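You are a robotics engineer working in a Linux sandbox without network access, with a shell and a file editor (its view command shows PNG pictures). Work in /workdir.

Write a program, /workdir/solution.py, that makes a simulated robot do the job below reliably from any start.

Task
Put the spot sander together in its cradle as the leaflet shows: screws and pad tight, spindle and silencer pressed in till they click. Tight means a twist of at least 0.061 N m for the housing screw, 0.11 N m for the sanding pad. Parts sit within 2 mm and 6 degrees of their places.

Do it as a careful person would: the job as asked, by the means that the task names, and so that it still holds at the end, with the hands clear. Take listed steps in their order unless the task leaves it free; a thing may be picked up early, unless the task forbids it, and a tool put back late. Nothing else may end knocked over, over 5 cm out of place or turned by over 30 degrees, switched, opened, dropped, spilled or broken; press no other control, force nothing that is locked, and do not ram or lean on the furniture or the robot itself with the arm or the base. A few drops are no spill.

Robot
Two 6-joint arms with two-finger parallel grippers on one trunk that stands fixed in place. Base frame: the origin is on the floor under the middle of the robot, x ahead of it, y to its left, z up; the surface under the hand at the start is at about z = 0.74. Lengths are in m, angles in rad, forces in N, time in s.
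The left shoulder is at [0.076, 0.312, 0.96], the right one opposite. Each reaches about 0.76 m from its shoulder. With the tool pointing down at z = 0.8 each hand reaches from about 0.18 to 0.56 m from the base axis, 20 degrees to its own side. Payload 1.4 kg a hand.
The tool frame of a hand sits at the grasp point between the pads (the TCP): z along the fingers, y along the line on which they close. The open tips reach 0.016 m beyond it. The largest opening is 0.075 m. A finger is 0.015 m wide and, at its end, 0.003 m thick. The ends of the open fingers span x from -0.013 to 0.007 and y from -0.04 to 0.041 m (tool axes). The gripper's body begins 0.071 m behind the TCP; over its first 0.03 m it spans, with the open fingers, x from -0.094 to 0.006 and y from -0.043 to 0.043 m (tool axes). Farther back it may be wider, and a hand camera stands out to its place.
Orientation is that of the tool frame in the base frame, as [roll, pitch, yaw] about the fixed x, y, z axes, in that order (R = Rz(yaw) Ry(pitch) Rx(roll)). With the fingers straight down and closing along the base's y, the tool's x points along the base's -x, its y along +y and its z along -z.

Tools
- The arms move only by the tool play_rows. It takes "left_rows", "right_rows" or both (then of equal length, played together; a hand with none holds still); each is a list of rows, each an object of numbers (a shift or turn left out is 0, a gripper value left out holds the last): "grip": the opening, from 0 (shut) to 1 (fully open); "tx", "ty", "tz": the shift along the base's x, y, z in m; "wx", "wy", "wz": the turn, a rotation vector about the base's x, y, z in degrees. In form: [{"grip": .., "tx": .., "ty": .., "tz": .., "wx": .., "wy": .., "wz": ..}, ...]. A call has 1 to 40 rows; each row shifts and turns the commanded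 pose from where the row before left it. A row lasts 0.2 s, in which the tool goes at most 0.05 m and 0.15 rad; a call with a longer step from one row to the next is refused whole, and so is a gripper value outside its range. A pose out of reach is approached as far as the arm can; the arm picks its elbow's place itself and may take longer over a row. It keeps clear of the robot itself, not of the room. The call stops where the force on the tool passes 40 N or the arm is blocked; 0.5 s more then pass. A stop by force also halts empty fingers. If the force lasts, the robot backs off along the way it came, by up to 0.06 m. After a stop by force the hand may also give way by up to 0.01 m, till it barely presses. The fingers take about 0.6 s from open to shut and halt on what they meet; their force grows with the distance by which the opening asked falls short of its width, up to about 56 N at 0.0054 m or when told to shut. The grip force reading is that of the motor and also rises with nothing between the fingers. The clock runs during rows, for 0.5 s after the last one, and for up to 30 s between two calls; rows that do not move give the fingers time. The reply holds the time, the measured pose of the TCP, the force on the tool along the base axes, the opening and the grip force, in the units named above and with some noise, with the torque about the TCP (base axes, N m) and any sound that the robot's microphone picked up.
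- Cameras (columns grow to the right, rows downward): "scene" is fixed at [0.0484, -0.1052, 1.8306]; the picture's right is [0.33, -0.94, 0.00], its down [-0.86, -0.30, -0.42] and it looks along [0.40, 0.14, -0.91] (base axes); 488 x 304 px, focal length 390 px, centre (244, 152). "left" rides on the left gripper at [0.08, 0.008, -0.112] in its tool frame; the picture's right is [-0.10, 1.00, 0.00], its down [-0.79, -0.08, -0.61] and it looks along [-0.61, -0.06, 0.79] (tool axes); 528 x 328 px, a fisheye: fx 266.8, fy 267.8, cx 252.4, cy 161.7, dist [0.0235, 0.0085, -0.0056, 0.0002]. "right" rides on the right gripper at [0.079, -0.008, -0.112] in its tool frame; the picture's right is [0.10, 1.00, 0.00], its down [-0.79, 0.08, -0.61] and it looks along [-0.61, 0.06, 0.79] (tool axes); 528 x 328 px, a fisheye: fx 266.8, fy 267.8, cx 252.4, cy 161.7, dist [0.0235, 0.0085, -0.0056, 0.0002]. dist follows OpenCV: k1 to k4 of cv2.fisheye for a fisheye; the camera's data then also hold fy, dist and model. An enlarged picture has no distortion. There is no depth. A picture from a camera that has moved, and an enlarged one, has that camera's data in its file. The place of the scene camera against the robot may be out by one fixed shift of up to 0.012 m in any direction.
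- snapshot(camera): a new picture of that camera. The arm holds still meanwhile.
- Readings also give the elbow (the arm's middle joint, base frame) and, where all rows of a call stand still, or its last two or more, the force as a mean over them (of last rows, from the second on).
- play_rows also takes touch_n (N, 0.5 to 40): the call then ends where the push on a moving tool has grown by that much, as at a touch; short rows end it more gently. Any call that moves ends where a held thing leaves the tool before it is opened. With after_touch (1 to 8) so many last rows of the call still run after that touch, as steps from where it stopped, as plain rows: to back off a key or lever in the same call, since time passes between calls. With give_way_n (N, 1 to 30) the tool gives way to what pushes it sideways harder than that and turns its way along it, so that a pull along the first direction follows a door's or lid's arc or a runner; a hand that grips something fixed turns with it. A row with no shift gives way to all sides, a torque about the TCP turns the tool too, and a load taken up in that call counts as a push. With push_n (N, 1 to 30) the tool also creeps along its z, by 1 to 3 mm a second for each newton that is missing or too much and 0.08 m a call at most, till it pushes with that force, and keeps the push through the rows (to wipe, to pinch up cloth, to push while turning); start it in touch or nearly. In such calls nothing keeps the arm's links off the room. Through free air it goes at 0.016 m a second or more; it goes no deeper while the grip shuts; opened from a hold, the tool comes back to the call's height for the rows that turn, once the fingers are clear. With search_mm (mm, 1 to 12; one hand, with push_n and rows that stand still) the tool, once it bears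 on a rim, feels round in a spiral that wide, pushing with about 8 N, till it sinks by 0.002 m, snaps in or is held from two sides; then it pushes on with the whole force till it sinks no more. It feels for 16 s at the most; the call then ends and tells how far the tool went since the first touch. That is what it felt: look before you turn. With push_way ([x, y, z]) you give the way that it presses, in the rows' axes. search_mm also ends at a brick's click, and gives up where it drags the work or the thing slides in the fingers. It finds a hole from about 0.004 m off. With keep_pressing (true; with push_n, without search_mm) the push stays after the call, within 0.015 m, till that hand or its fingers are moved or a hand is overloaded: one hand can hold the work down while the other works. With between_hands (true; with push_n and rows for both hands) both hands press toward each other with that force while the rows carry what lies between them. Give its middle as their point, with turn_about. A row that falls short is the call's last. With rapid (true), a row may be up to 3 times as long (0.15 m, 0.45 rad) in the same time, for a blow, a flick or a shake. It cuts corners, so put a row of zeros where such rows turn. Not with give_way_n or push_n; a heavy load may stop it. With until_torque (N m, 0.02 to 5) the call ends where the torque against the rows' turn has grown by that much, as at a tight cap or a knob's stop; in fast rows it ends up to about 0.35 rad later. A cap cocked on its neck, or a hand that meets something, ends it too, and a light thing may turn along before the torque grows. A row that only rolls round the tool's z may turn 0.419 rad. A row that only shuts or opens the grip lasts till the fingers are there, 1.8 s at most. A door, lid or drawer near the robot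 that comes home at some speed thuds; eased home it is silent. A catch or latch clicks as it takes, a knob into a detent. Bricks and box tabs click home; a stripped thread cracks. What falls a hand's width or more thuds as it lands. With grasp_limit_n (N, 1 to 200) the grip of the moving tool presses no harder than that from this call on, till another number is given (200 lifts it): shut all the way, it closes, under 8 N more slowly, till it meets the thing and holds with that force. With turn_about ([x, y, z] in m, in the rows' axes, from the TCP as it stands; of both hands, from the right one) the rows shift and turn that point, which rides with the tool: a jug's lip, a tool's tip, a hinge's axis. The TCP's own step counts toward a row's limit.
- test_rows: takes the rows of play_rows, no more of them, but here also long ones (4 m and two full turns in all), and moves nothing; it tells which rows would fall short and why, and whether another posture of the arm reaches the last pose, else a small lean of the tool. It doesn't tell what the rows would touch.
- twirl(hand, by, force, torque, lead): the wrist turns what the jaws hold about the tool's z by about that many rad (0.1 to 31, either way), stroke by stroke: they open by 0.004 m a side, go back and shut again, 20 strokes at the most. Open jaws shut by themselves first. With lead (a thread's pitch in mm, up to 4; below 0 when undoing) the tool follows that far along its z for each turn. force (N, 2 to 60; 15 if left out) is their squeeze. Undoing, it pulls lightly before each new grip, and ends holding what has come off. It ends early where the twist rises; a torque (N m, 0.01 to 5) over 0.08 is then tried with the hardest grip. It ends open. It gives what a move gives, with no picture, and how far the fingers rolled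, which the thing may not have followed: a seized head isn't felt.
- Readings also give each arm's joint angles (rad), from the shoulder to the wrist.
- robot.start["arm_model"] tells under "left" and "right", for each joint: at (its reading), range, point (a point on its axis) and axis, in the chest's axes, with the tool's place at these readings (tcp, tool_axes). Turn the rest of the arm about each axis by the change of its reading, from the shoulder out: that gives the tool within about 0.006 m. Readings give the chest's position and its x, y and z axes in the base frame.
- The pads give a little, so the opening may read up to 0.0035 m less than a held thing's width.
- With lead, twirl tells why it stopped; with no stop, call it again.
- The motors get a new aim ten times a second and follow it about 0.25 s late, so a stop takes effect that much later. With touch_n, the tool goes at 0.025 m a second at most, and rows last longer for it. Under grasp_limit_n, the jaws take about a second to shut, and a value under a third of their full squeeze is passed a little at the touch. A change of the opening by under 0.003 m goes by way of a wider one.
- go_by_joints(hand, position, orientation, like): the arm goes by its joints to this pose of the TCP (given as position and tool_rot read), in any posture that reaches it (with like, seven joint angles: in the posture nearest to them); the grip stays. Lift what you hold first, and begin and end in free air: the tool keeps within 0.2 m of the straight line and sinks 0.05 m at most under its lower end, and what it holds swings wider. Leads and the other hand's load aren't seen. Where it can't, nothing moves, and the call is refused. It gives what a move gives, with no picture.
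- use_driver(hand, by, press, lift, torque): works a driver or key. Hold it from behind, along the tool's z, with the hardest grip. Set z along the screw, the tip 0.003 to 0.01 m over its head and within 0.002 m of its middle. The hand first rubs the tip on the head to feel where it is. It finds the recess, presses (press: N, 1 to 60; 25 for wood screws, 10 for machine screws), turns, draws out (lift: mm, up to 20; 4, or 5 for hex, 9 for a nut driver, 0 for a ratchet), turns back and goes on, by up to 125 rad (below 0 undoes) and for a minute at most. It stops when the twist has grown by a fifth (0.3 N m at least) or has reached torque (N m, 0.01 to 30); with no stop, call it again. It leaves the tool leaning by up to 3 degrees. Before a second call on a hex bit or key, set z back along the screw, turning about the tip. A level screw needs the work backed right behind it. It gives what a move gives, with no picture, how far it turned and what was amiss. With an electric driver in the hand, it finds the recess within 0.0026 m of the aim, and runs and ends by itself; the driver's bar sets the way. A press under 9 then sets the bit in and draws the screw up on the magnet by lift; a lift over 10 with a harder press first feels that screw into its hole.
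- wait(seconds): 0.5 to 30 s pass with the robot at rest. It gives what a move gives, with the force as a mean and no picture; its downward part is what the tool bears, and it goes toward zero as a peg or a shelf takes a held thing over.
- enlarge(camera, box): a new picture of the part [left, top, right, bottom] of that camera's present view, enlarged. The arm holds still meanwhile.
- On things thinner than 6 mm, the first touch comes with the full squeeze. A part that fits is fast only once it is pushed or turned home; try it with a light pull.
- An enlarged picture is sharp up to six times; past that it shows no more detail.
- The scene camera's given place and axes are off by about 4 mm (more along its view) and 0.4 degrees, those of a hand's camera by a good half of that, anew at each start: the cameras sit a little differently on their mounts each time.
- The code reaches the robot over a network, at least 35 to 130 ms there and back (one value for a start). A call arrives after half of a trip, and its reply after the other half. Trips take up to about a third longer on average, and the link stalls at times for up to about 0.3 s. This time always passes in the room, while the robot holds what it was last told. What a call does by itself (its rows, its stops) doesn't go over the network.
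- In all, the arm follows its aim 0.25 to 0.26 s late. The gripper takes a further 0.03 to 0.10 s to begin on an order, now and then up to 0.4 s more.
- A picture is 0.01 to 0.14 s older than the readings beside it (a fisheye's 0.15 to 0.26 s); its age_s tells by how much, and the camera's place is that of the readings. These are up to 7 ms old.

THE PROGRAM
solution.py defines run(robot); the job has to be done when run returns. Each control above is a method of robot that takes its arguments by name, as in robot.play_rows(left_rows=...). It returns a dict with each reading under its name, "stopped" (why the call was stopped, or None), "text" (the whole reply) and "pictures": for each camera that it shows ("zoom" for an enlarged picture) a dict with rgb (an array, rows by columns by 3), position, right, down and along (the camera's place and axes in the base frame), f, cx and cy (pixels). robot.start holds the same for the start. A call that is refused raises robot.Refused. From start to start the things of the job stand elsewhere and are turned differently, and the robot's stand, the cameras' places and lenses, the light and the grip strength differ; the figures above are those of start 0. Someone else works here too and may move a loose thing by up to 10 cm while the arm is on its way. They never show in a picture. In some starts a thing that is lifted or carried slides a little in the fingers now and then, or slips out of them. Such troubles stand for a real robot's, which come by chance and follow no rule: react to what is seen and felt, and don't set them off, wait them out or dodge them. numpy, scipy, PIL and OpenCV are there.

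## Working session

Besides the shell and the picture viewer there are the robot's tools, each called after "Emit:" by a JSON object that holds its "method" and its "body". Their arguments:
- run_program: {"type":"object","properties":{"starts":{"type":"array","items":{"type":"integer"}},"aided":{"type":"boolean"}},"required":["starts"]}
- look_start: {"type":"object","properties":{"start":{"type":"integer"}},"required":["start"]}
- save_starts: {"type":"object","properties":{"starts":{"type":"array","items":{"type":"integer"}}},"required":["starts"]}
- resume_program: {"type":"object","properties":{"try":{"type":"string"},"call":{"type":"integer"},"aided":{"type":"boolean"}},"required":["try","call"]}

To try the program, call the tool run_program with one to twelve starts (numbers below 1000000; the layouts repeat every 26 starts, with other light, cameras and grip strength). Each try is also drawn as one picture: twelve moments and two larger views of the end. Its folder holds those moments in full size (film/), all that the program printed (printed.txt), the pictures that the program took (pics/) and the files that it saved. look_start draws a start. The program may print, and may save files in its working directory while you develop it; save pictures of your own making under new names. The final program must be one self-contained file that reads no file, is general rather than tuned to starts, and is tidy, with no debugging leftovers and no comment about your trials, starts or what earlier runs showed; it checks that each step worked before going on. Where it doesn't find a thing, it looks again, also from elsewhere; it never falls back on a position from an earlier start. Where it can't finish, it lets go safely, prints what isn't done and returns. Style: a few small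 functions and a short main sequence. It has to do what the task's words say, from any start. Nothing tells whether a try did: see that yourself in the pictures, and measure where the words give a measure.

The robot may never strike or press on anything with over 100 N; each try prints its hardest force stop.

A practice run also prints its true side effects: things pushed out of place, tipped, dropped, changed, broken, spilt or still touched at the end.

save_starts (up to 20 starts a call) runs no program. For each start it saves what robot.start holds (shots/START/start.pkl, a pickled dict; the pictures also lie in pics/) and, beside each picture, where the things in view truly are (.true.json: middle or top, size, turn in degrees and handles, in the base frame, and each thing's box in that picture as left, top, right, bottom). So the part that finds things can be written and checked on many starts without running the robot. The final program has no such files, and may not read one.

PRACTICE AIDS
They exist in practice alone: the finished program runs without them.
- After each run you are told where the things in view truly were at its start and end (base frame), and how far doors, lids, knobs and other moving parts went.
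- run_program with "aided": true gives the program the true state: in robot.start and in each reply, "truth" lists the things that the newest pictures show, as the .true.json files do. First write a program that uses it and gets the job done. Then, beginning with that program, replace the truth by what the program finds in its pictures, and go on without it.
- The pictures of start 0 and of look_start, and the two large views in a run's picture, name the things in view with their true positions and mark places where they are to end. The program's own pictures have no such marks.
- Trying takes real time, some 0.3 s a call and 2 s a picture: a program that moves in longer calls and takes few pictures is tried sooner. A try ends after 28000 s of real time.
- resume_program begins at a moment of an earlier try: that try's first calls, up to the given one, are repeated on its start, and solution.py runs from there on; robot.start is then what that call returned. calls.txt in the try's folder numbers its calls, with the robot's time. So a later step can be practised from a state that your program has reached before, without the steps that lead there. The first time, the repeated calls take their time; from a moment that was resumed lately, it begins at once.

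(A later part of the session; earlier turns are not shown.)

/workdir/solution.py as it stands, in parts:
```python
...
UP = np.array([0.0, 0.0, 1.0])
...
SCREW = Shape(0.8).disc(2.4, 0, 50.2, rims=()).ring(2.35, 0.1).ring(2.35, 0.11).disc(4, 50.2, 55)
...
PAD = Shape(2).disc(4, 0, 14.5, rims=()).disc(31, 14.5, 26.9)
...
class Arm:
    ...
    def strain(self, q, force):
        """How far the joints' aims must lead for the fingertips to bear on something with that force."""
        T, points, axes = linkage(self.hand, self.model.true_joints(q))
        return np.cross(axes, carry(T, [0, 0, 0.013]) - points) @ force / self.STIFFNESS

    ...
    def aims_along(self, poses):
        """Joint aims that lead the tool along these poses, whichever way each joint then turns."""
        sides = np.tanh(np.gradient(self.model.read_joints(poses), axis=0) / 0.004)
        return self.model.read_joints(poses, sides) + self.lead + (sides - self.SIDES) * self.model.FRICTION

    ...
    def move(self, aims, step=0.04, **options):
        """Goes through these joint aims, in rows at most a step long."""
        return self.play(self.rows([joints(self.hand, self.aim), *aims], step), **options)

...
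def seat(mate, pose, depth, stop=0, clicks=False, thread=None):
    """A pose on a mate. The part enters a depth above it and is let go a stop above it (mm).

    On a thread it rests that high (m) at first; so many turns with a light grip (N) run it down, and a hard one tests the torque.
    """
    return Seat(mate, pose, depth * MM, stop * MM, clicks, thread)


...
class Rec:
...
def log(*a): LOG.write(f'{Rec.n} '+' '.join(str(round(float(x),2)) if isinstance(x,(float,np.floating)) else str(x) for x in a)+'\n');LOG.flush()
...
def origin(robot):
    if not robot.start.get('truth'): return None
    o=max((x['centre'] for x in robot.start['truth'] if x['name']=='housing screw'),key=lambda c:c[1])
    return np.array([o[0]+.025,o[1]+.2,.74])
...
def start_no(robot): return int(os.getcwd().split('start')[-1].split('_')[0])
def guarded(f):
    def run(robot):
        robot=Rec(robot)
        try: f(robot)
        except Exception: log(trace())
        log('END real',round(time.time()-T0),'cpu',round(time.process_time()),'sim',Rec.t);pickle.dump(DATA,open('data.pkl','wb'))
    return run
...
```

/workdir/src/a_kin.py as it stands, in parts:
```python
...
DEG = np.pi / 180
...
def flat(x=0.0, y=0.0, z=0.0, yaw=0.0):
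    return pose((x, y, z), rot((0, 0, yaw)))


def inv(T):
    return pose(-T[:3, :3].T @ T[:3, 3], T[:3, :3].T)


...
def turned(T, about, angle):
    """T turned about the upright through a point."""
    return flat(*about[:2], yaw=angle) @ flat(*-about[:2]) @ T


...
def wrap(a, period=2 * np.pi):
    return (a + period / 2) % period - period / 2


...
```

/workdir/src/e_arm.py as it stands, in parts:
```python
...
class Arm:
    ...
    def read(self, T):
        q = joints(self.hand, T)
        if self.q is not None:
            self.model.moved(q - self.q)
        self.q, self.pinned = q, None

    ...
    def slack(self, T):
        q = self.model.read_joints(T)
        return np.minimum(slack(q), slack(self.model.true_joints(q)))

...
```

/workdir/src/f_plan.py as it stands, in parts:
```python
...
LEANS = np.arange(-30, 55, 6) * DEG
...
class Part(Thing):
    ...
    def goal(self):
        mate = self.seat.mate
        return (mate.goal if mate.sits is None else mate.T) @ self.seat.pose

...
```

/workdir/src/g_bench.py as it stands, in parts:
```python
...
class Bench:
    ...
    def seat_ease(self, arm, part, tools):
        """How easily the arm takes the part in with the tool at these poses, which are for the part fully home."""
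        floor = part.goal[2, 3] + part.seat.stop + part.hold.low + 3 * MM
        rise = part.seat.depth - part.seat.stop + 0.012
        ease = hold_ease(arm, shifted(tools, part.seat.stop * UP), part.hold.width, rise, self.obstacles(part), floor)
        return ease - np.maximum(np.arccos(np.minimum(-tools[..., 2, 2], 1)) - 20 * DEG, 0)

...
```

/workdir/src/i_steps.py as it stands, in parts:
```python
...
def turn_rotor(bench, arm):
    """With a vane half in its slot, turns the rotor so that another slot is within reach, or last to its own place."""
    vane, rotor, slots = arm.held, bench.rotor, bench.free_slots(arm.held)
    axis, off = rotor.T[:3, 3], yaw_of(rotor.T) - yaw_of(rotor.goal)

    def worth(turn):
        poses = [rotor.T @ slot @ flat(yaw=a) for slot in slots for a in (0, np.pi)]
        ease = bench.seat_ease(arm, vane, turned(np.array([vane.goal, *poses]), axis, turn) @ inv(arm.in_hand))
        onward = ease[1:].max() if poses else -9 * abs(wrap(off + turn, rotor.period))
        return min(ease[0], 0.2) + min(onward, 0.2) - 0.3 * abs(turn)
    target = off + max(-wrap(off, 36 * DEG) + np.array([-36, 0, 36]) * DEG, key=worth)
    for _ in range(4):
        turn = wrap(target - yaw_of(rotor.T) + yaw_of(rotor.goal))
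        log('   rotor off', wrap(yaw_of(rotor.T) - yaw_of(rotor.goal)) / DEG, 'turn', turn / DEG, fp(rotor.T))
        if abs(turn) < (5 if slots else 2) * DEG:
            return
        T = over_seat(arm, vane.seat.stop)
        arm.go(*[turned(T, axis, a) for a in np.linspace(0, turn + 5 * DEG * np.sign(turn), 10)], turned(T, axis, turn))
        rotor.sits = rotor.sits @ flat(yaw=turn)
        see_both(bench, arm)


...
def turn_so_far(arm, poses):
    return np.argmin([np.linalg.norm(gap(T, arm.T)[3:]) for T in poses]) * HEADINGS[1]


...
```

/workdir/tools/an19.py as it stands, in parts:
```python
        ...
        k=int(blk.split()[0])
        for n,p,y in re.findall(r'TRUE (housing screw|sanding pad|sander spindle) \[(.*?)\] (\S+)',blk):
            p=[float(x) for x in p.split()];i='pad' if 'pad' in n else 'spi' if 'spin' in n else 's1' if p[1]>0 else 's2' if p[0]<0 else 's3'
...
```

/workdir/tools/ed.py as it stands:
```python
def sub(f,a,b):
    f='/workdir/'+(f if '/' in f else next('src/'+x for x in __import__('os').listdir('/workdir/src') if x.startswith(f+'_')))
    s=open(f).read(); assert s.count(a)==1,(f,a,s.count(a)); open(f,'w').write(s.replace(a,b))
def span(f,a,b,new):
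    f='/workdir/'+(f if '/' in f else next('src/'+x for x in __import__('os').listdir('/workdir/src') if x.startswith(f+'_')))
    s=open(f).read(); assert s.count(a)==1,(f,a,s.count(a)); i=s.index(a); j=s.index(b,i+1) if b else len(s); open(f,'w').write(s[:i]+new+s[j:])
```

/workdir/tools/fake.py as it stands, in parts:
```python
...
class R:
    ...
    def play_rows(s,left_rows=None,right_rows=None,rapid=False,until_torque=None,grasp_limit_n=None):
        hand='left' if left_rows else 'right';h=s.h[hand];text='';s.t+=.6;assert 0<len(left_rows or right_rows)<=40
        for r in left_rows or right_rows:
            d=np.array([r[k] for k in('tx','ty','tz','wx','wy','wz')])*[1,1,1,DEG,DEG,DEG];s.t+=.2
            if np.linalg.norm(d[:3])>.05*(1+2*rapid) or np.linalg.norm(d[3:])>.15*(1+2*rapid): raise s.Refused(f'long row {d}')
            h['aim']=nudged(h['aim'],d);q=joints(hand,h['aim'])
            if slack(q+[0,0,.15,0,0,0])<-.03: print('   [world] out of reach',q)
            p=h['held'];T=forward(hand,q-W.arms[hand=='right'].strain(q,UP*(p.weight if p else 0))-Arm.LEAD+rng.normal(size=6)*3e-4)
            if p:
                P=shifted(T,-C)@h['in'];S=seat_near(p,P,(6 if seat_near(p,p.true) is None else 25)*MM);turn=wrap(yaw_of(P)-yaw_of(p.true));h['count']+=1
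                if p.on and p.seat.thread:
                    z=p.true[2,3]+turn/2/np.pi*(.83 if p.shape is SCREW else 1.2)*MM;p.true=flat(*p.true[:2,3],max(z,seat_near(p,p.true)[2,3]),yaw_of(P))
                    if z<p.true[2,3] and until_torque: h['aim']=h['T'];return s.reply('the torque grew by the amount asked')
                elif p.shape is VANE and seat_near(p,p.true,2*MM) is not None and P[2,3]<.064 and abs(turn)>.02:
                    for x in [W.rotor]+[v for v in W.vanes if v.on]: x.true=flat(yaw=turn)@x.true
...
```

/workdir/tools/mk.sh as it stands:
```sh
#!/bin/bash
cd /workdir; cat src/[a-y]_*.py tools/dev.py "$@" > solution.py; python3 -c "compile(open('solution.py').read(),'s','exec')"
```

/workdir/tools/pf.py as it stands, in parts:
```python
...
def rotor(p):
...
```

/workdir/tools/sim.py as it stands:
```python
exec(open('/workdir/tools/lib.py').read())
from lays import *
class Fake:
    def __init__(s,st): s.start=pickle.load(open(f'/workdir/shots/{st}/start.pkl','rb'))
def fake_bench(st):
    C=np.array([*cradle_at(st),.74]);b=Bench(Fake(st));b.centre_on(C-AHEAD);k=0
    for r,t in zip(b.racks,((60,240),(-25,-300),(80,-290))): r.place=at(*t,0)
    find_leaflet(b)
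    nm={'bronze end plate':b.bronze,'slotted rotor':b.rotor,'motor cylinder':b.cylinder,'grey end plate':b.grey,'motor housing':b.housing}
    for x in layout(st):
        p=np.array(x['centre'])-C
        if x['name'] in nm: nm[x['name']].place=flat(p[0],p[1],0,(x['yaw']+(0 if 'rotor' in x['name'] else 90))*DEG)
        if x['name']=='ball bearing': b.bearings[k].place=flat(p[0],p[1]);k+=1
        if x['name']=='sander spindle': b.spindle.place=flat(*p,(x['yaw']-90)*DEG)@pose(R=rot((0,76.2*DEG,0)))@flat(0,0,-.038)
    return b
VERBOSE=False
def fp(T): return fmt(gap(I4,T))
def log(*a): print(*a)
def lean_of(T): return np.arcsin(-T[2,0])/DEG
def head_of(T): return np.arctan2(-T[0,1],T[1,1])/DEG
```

```bash
cd /workdir; sed -i "s/print('   \[world\] out of reach',q)/print('   [world] out of reach',q,[f.name for f in traceback.extract_stack()][-7:-2])/" tools/fake.py; (python3 tools/fake.py 19 > /tmp/f19.txt 2>&1) & python3 tools/fake.py 15 > /tmp/f15.txt 2>&1; wait; for s in 15 19; do grep -B1 'out of reach' /tmp/f$s.txt | cut -c1-170 | head -12; done
```

```text
   rotor off 0.07 turn -36.07 [0.00 0.00 44.00 0.00 0.00 54.07]
   [world] out of reach [-0.63  1.36  0.3   1.14 -0.39  0.79] ['step', 'put_in', 'turn_rotor', 'go', 'move']
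   [world] out of reach [-0.63  1.36  0.3   1.17 -0.42  0.88] ['step', 'put_in', 'turn_rotor', 'go', 'move']
   [world] out of reach [-0.62  1.35  0.32  1.2  -0.44  0.96] ['step', 'put_in', 'turn_rotor', 'go', 'move']
   [world] out of reach [-0.63  1.36  0.3   1.17 -0.42  0.87] ['step', 'put_in', 'turn_rotor', 'go', 'move']
   [world] out of reach [-0.63  1.36  0.3   1.17 -0.42  0.87] ['step', 'put_in', 'turn_rotor', 'go', 'move']
   rotor off -31.75 turn -4.25 [0.00 0.00 44.00 0.00 0.00 22.25]
   [world] out of reach [-0.63  1.36  0.29  1.17 -0.41  0.87] ['persist', 'step', 'put_in', 'shove', 'move']
   [world] out of reach [-0.63  1.38  0.26  1.19 -0.41  0.86] ['persist', 'step', 'put_in', 'shove', 'move']
   [world] out of reach [-0.63  1.38  0.26  1.19 -0.41  0.86] ['persist', 'step', 'put_in', 'shove', 'move']
   [world] out of reach [-0.63  1.37  0.28  1.17 -0.42  0.86] ['step', 'put_in', 'let_go', 'go', 'move']
   [world] out of reach [-0.63  1.37  0.28  1.17 -0.42  0.86] ['step', 'put_in', 'let_go', 'go', 'move']
   rotor off 0.62 turn -36.62 [-0.00 0.00 44.00 0.00 0.00 126.62]
   [world] out of reach [-0.75  1.36  0.29  1.16 -0.41  0.83] ['step', 'put_in', 'turn_rotor', 'go', 'move']
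   rotor off -27.08 turn -8.92 [-0.00 0.00 44.00 0.00 0.00 98.92]
   [world] out of reach [-0.75  1.37  0.27  1.16 -0.4   0.81] ['step', 'put_in', 'turn_rotor', 'go', 'move']
   [world] out of reach [-0.75  1.39  0.24  1.19 -0.41  0.84] ['step', 'put_in', 'turn_rotor', 'go', 'move']
```

```bash
cd /workdir; grep "rotor off\|##### vane\|out of reach" /tmp/f15.txt | cut -c1-62 | uniq -w 25 | paste -sd'|' | sed 's/  */ /g' | fold -w 200; echo; grep "rotor off\|##### vane\|out of reach" /tmp/f19.txt | cut -c1-62 | uniq -w 25 | paste -sd'|' | sed 's/  */ /g' | fold -w 200; for r in 024_start6 023_start19; do awk '/===== 5/,/===== 10/' runs/$r/log.txt | grep "rotor off\|seat ease\|##### " | cut -c1-60 | sed 's/^[0-9]* *//; s/\[.*//' | paste -sd'|' | fold -w 200; done
```

```text
##### vane left ease 0.61 direct True lean 30.0| rotor off 0.07 turn -36.07 [0.00 0.00 44.00 0.00 0.00 54.07| [world] out of reach [-0.63 1.36 0.3 1.14 -0.39 0.79] | rotor off -31.75 turn -4.25 [0.00 
0.00 44.00 0.00 0.00 22.2| [world] out of reach [-0.63 1.36 0.29 1.17 -0.41 0.87] |##### vane left ease 0.61 direct True lean 30.0| rotor off -31.75 turn -40.25 [-0.00 0.00 44.00 0.00 0.00 22| rotor o
ff -72.06 turn 0.06 [0.00 0.00 44.00 0.00 0.00 -18.0|##### vane left ease 0.48 direct True lean 36.0| rotor off -72.06 turn -35.94 [0.00 -0.00 44.00 0.00 0.00 -1| rotor off -108.08 turn 0.08 [0.00 -0.
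00 44.00 0.00 0.00 -54|##### vane left ease 0.62 direct True lean 30.0| rotor off -108.08 turn -35.92 [0.00 -0.00 44.00 0.00 0.00 -| rotor off -144.42 turn 0.42 [0.00 -0.00 44.00 -0.00 -0.00 -|##### v
ane left ease -0.18 direct True lean 54.0| rotor off -144.42 turn 0.42 [-0.00 0.00 44.00 -0.00 -0.00 -

##### vane left ease 0.6 direct True lean 30.0| rotor off 0.62 turn -36.62 [-0.00 0.00 44.00 0.00 0.00 126.| [world] out of reach [-0.75 1.36 0.29 1.16 -0.41 0.83] | rotor off -27.08 turn -8.92 [-0.00
 0.00 44.00 0.00 0.00 98.| [world] out of reach [-0.75 1.37 0.27 1.16 -0.4 0.81] | rotor off -36.86 turn 0.86 [-0.00 0.00 44.00 0.00 0.00 89.1|##### vane left ease 0.59 direct True lean 30.0| rotor of
f -36.86 turn -35.14 [-0.00 0.00 44.00 0.00 0.00 89| rotor off -71.96 turn -0.04 [-0.00 0.00 44.00 0.00 0.00 54.|##### vane left ease 0.46 direct True lean 36.0| rotor off -71.96 turn -36.04 [-0.00 0.
00 44.00 0.00 0.00 54| rotor off -103.37 turn -4.63 [-0.00 0.00 44.00 0.00 0.00 22|##### vane left ease 0.45 direct True lean 36.0| rotor off -103.37 turn -40.63 [-0.00 0.00 44.00 0.00 0.00 2| rotor o
ff -144.08 turn 0.08 [-0.00 0.00 44.00 0.00 0.00 -18|##### vane left ease -inf direct False lean -30.0|##### vane right ease 1.07 direct True lean 12.0| rotor off -144.08 turn 0.08 [-0.00 -0.00 44.00 
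0.00 0.00 -1
##### vane left ease 0.49 direct True lean 36.0|seat ease 0.44 heading -53.58 lean 34.76|rotor off -0.12 turn 0.12 |##### vane left ease 0.29 direct True lean 42.0|seat ease 0.22 heading -17.01 lean 4
1.66|rotor off -0.21 turn -35.79 |rotor off -39.66 turn 3.66 |##### vane left ease 0.48 direct True lean 36.0|seat ease 0.42 heading -21.72 lean 35.32|rotor off -40.22 turn -31.78 |rotor off -70.36 tu
rn -1.64 |##### vane left ease 0.28 direct True lean 42.0|seat ease 0.22 heading -14.68 lean 41.45|rotor off -69.83 turn -38.17 |rotor off -110.19 turn 2.19 |##### vane left ease 0.48 direct True lean
 36.0|seat ease 0.38 heading -21.17 lean 36.12|rotor off -110.91 turn -33.09 |rotor off -142.55 turn -1.45 
##### vane right ease 0.69 direct True lean 24.0|seat ease 0.83 heading 18.6 lean 22.41|rotor off 0.34 turn -0.34 |##### vane left ease 0.6 direct True lean 30.0|seat ease 0.64 heading -53.09 lean 28.
58|rotor off 0.7 turn 35.3 |rotor off 34.38 turn 1.62 |##### vane left ease 0.5 direct True lean 36.0|seat ease 0.41 heading -55.13 lean 36.0|rotor off 34.81 turn 1.19 |##### vane left ease 0.44 direc
t True lean 36.0|seat ease 0.35 heading -90.59 lean 35.83|rotor off 38.88 turn -38.88 |rotor off 0.0 turn 0.0 |##### vane left ease 0.47 direct True lean 36.0|seat ease 0.39 heading -17.62 lean 35.74|
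rotor off 6.16 turn -6.16 |rotor off -2.07 turn 2.07 |rotor off -0.73 turn 0.73 
```

```bash
cd /workdir; cat > /tmp/p.py <<'EOF'
exec(open('/workdir/tools/ed.py').read())
span('i','        ease = bench.seat_ease(arm, vane, turned(','    target = off','''        tools = turned(np.array([vane.goal, *poses]), axis, turn) @ inv(arm.in_hand)
        ease = np.clip(bench.seat_ease(arm, vane, tools), 3 * np.minimum(arm.slack(tools), 0) - 4, 0.2)
        onward = 1.2 * ease[1:].max() if poses else -12 * abs(wrap(off + turn, rotor.period))
        return ease[0] + onward - 0.3 * abs(turn)
''')
EOF
python3 /tmp/p.py; (python3 tools/fake.py 19 > /tmp/f19.txt 2>&1;python3 tools/fake.py 14 > /tmp/f14.txt 2>&1) & python3 tools/fake.py 15 > /tmp/f15.txt 2>&1; python3 tools/fake.py 0 > /tmp/f0.txt 2>&1; wait; for s in 15 19 14 0; do grep "rotor off\|##### vane\|out of reach" /tmp/f$s.txt | cut -c1-52 | uniq -w 25 | sed 's/\[-*0.00.*//; s/direct True//' | paste -sd'|' | sed 's/  */ /g' | fold -w 200; tail -1 /tmp/f$s.txt; done
```

```text
##### vane left ease 0.61 lean 30.0| rotor off 0.07 turn 35.93 | rotor off 35.84 turn 0.16 |##### vane left ease 0.49 lean 36.0| rotor off 35.84 turn 36.16 | rotor off 71.91 turn 0.09 |##### vane left
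 ease 0.62 lean 30.0| rotor off 71.91 turn 36.09 | rotor off 103.4 turn 4.6 |##### vane left ease 0.49 lean 36.0| rotor off 103.4 turn 40.6 | rotor off 143.98 turn 0.02 |##### vane left ease 0.63 lean
 30.0| rotor off 143.98 turn 0.02 
sim 1333 off: []
##### vane left ease 0.6 lean 30.0| rotor off 0.62 turn -36.62 | [world] out of reach [-0.75 1.36 0.29 1.16 -0.| rotor off -27.08 turn -8.92 | [world] out of reach [-0.75 1.37 0.27 1.16 -0.| rotor off
 -36.86 turn 0.86 |##### vane left ease 0.59 lean 30.0| rotor off -36.86 turn 0.86 |##### vane left ease 0.5 lean 36.0| rotor off -36.86 turn -35.14 | rotor off -71.88 turn -0.12 |##### vane left ease
 0.46 lean 36.0| rotor off -71.88 turn -36.12 | rotor off -103.4 turn -4.6 |##### vane left ease 0.46 lean 36.0| rotor off -103.4 turn -40.6 | rotor off -144.04 turn 0.04 
sim 1233 off: []
##### vane left ease 0.71 lean 24.0| rotor off 0.23 turn -36.23 | [world] out of reach [-0.58 1.37 0.24 1.33 -0.| rotor off -26.83 turn -9.17 | [world] out of reach [-0.58 1.37 0.24 1.32 -0.| rotor of
f -31.64 turn -4.36 |##### vane left ease 0.72 lean 24.0| rotor off -31.64 turn -4.36 |##### vane left ease 0.63 lean 30.0| rotor off -31.64 turn -40.36 | rotor off -71.96 turn -0.04 |##### vane left 
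ease 0.63 lean 30.0| rotor off -71.96 turn -0.04 |##### vane left ease 0.42 lean 36.0| rotor off -71.96 turn -0.04 
sim 1386 off: []
##### vane left ease 0.82 lean 18.0| rotor off 0.6 turn -0.6 |##### vane left ease 0.79 lean 18.0| rotor off 0.6 turn -0.6 |##### vane left ease 0.74 lean 24.0| rotor off 0.6 turn -0.6 |##### vane lef
t ease 0.61 lean 30.0| rotor off 0.6 turn 35.4 | rotor off 35.86 turn 0.14 |##### vane left ease 0.73 lean 24.0| rotor off 35.86 turn 36.14 | rotor off 71.98 turn 0.02 
sim 1399 off: []
```

```bash
cd /workdir; cat > /tmp/p.py <<'EOF'
exec(open('/workdir/tools/ed.py').read())
span('i','    def worth(turn):','    target = off','''    def ease(tools, turn):
        tools = turned(tools, axis, turn)
        return np.clip(bench.seat_ease(arm, vane, tools), 3 * np.minimum(arm.slack(tools), 0) - 4, 0.2).max()

    def worth(turn):
        onward = -10 * abs(wrap(off + turn, rotor.period))
        if slots:
            poses = np.array([rotor.T @ slot @ flat(yaw=a) for slot in slots for a in (0, np.pi)])
            onward = max(ease(poses @ inv(arm.in_hand), turn), ease(poses[:, None] @ vane.grasps[LEANS < 45 * DEG, 0], turn) - 1)
        return ease(vane.goal[None] @ inv(arm.in_hand), turn) + 1.2 * onward - 0.3 * abs(turn)
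''')
EOF
python3 /tmp/p.py; (python3 tools/fake.py 19 > /tmp/f19.txt 2>&1;python3 tools/fake.py 14 > /tmp/f14.txt 2>&1;python3 tools/fake.py 7 > /tmp/f7.txt 2>&1) & python3 tools/fake.py 15 > /tmp/f15.txt 2>&1; python3 tools/fake.py 0 > /tmp/f0.txt 2>&1; wait; for s in 15 19 14 0 7; do grep "rotor off\|##### vane\|out of reach" /tmp/f$s.txt | cut -c1-52 | uniq -w 25 | sed 's/\[-*0.00.*//; s/direct True//; s/##### vane//; s/rotor off//' | paste -sd'|' | sed 's/  */ /g' | fold -w 250; tail -1 /tmp/f$s.txt; done
```

```text
 left ease 0.61 lean 30.0| 0.07 turn -0.07 | left ease 0.48 lean 36.0| 0.07 turn -36.07 | -35.94 turn -0.06 | left ease 0.61 lean 30.0| -35.94 turn -36.06 | -71.83 turn -0.17 | left ease 0.48 lean 36.0| -71.83 turn -36.17 | -107.93 turn -0.07 | left 
ease 0.63 lean 30.0| -107.93 turn -36.07 | -143.87 turn -0.13 
sim 1349 off: []
 left ease 0.6 lean 30.0| 0.62 turn -0.62 | right ease 0.48 lean 36.0| 0.62 turn -0.62 | left ease 0.46 lean 36.0| 0.62 turn -0.62 | left ease 0.25 lean 42.0| 0.62 turn 35.38 | 22.85 turn 13.15 | 28.28 turn 7.72 | 21.27 turn 14.73 | left ease 0.13 le
an 42.0| 24.94 turn 47.06 | 66.28 turn 5.72 | 65.16 turn 6.84 | 65.11 turn 6.89 
sim 1264 off: []
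 left ease 0.71 lean 24.0| 0.23 turn -0.23 | left ease 0.62 lean 30.0| 0.23 turn -0.23 | left ease 0.43 lean 36.0| 0.23 turn -0.23 | left ease 0.42 lean 36.0| 0.23 turn -36.23 | -36.17 turn 0.17 | left ease 0.42 lean 36.0| -36.17 turn -35.83 | -67.48
 turn -4.52 | -58.08 turn -13.92 | -64.98 turn -7.02 
sim 1386 off: []
 left ease 0.82 lean 18.0| 0.6 turn -0.6 | left ease 0.79 lean 18.0| 0.6 turn -0.6 | left ease 0.74 lean 24.0| 0.6 turn -0.6 | left ease 0.61 lean 30.0| 0.6 turn 35.4 | 35.86 turn 0.14 | left ease 0.73 lean 24.0| 35.86 turn 36.14 | 71.98 turn 0.02 
sim 1399 off: []
 left ease 0.92 lean 12.0| 0.05 turn -0.05 | left ease 0.91 lean 12.0| 0.05 turn -0.05 | left ease 0.9 lean 12.0| 0.05 turn -0.05 | left ease 0.88 lean 12.0| 0.05 turn -0.05 | left ease 0.8 lean 18.0| 0.05 turn -0.05 
sim 1360 off: []
```

```bash
cd /workdir; cat > tools/x10.py <<'EOF'
run=guarded(job)
TRIES=5;LIMIT=6300
B=[None]
def before(b,k):
    global TRIES
    B[0]=b
    if k>=21: TRIES=3
def yaw_now(part):
    b=B[0]
    if b.C is None: return ''
    xs=[x for x in Rec.truth if x['name']==('sanding pad' if part.shape is PAD else 'housing screw')]
    x=min(xs,key=lambda x:np.linalg.norm((x['centre']-b.C-part.goal[:3,3])[:2]),default=None)
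    return x and f"YAW {x['yaw']} z {(x['centre'][2]-.74)*1e3:.1f}"
_quick,_firm,_height=quick_stroke,firm_stroke,height_of
def quick_stroke(arm,part,poses):
    r=_quick(arm,part,poses)
    if part.turns_left<1.5 or part.turns_left>6: log('      q',yaw_now(part),'left',part.turns_left)
    return r
def height_of(bench,arm,part):
    r=_height(bench,arm,part);log('      h',yaw_now(part));return r
def firm_stroke(arm,part,poses,test):
    if part.shape is SCREW:
        v=([2,7,16,17,9,12,14,15,4,8,10,19].index(start_no(None))+B[0].screws.index(part))%4
        part.seat=part.seat._replace(thread=part.seat.thread._replace(press=(5,0,5,9)[v]));log('      variant',v)
        if v==2: poses=np.repeat(poses,2,0)[1:];return _slow(arm,part,poses[::2],test)
    return _firm(arm,part,poses,test)
def _slow(arm,part,poses,test):
    if test: return _firm(arm,part,poses,test)
    stopped=arm.move([q+arm.strain(q,-5*UP) for q in arm.aims_along(poses)[[*range(1,len(poses)),-1]]])
    log('   hard',turn_so_far(arm,poses)/DEG,test,stopped[30:60],'w %.1f'%(arm.width*1e3))
    return turn_so_far(arm,poses),False
EOF
sed -i 's/        if v==2: poses=np.repeat(poses,2,0)\[1:\];return _slow(arm,part,poses\[::2\],test)/        if v==2: return _slow(arm,part,poses,test)/' tools/x10.py; cat src/i_steps.py | sed -n '/^def firm_stroke/,/^def screw_down/p'; tools/mk.sh tools/x10.py && python3 -m pyflakes solution.py 2>/dev/null | head; cp -r src old/src_025
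```

```text
def firm_stroke(arm, part, poses, test):
    """Turns the gripped part slowly along these poses, bearing down on it, or as a test only until it takes the torque.
    Returns the turn, and whether the torque ended it."""
    thread, aims = part.seat.thread, arm.aims_along(poses)[[*range(1, len(poses)), -1]]
    if test:
        stopped = arm.move(aims, until_torque=thread.torque)
    else:
        stopped = arm.move([q + arm.strain(q, -thread.press * UP) for q in aims[::2]])
    log('   hard', turn_so_far(arm, poses) / DEG, test, stopped[30:60], 'w %.1f' % (arm.width * 1e3), (arm.T[:3, 3] - poses[int(turn_so_far(arm, poses) / HEADINGS[1] + .5)][:3, 3]) * 1e3)
    return turn_so_far(arm, poses), 'torque grew' in stopped


def screw_down(bench, part):
```

```bash
cd /workdir; ls; ls runs | tail -20; cat tools/x10.py; wc -l solution.py src/*
```

```text
old
pics
runs
shots
solution.py
src
start0
tools
v
023_start19
023_start2
023_start3
023_start4
023_start5
023_start6
023_start7
023_start8
024_start0
024_start1
024_start11
024_start13
024_start16
024_start17
024_start18
024_start2
024_start3
024_start5
024_start6
024_start7
run=guarded(job)
TRIES=5;LIMIT=6300
B=[None]
def before(b,k):
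    global TRIES
    B[0]=b
    if k>=21: TRIES=3
def yaw_now(part):
    b=B[0]
    if b.C is None: return ''
    xs=[x for x in Rec.truth if x['name']==('sanding pad' if part.shape is PAD else 'housing screw')]
    x=min(xs,key=lambda x:np.linalg.norm((x['centre']-b.C-part.goal[:3,3])[:2]),default=None)
    return x and f"YAW {x['yaw']} z {(x['centre'][2]-.74)*1e3:.1f}"
_quick,_firm,_height=quick_stroke,firm_stroke,height_of
def quick_stroke(arm,part,poses):
    r=_quick(arm,part,poses)
    if part.turns_left<1.5 or part.turns_left>6: log('      q',yaw_now(part),'left',part.turns_left)
    return r
def height_of(bench,arm,part):
    r=_height(bench,arm,part);log('      h',yaw_now(part));return r
def firm_stroke(arm,part,poses,test):
    if part.shape is SCREW:
        v=([2,7,16,17,9,12,14,15,4,8,10,19].index(start_no(None))+B[0].screws.index(part))%4
        part.seat=part.seat._replace(thread=part.seat.thread._replace(press=(5,0,5,9)[v]));log('      variant',v)
        if v==2: return _slow(arm,part,poses,test)
    return _firm(arm,part,poses,test)
def _slow(arm,part,poses,test):
    if test: return _firm(arm,part,poses,test)
    stopped=arm.move([q+arm.strain(q,-5*UP) for q in arm.aims_along(poses)[[*range(1,len(poses)),-1]]])
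    log('   hard',turn_so_far(arm,poses)/DEG,test,stopped[30:60],'w %.1f'%(arm.width*1e3))
    return turn_so_far(arm,poses),False
  2250 solution.py
   140 src/a_kin.py
   139 src/b_shape.py
   148 src/c_models.py
   216 src/d_vision.py
   296 src/e_arm.py
   176 src/f_plan.py
   216 src/g_bench.py
   348 src/h_hands.py
   146 src/i_steps.py
   152 src/j_survey.py
   120 src/k_main.py
  4347 total
```

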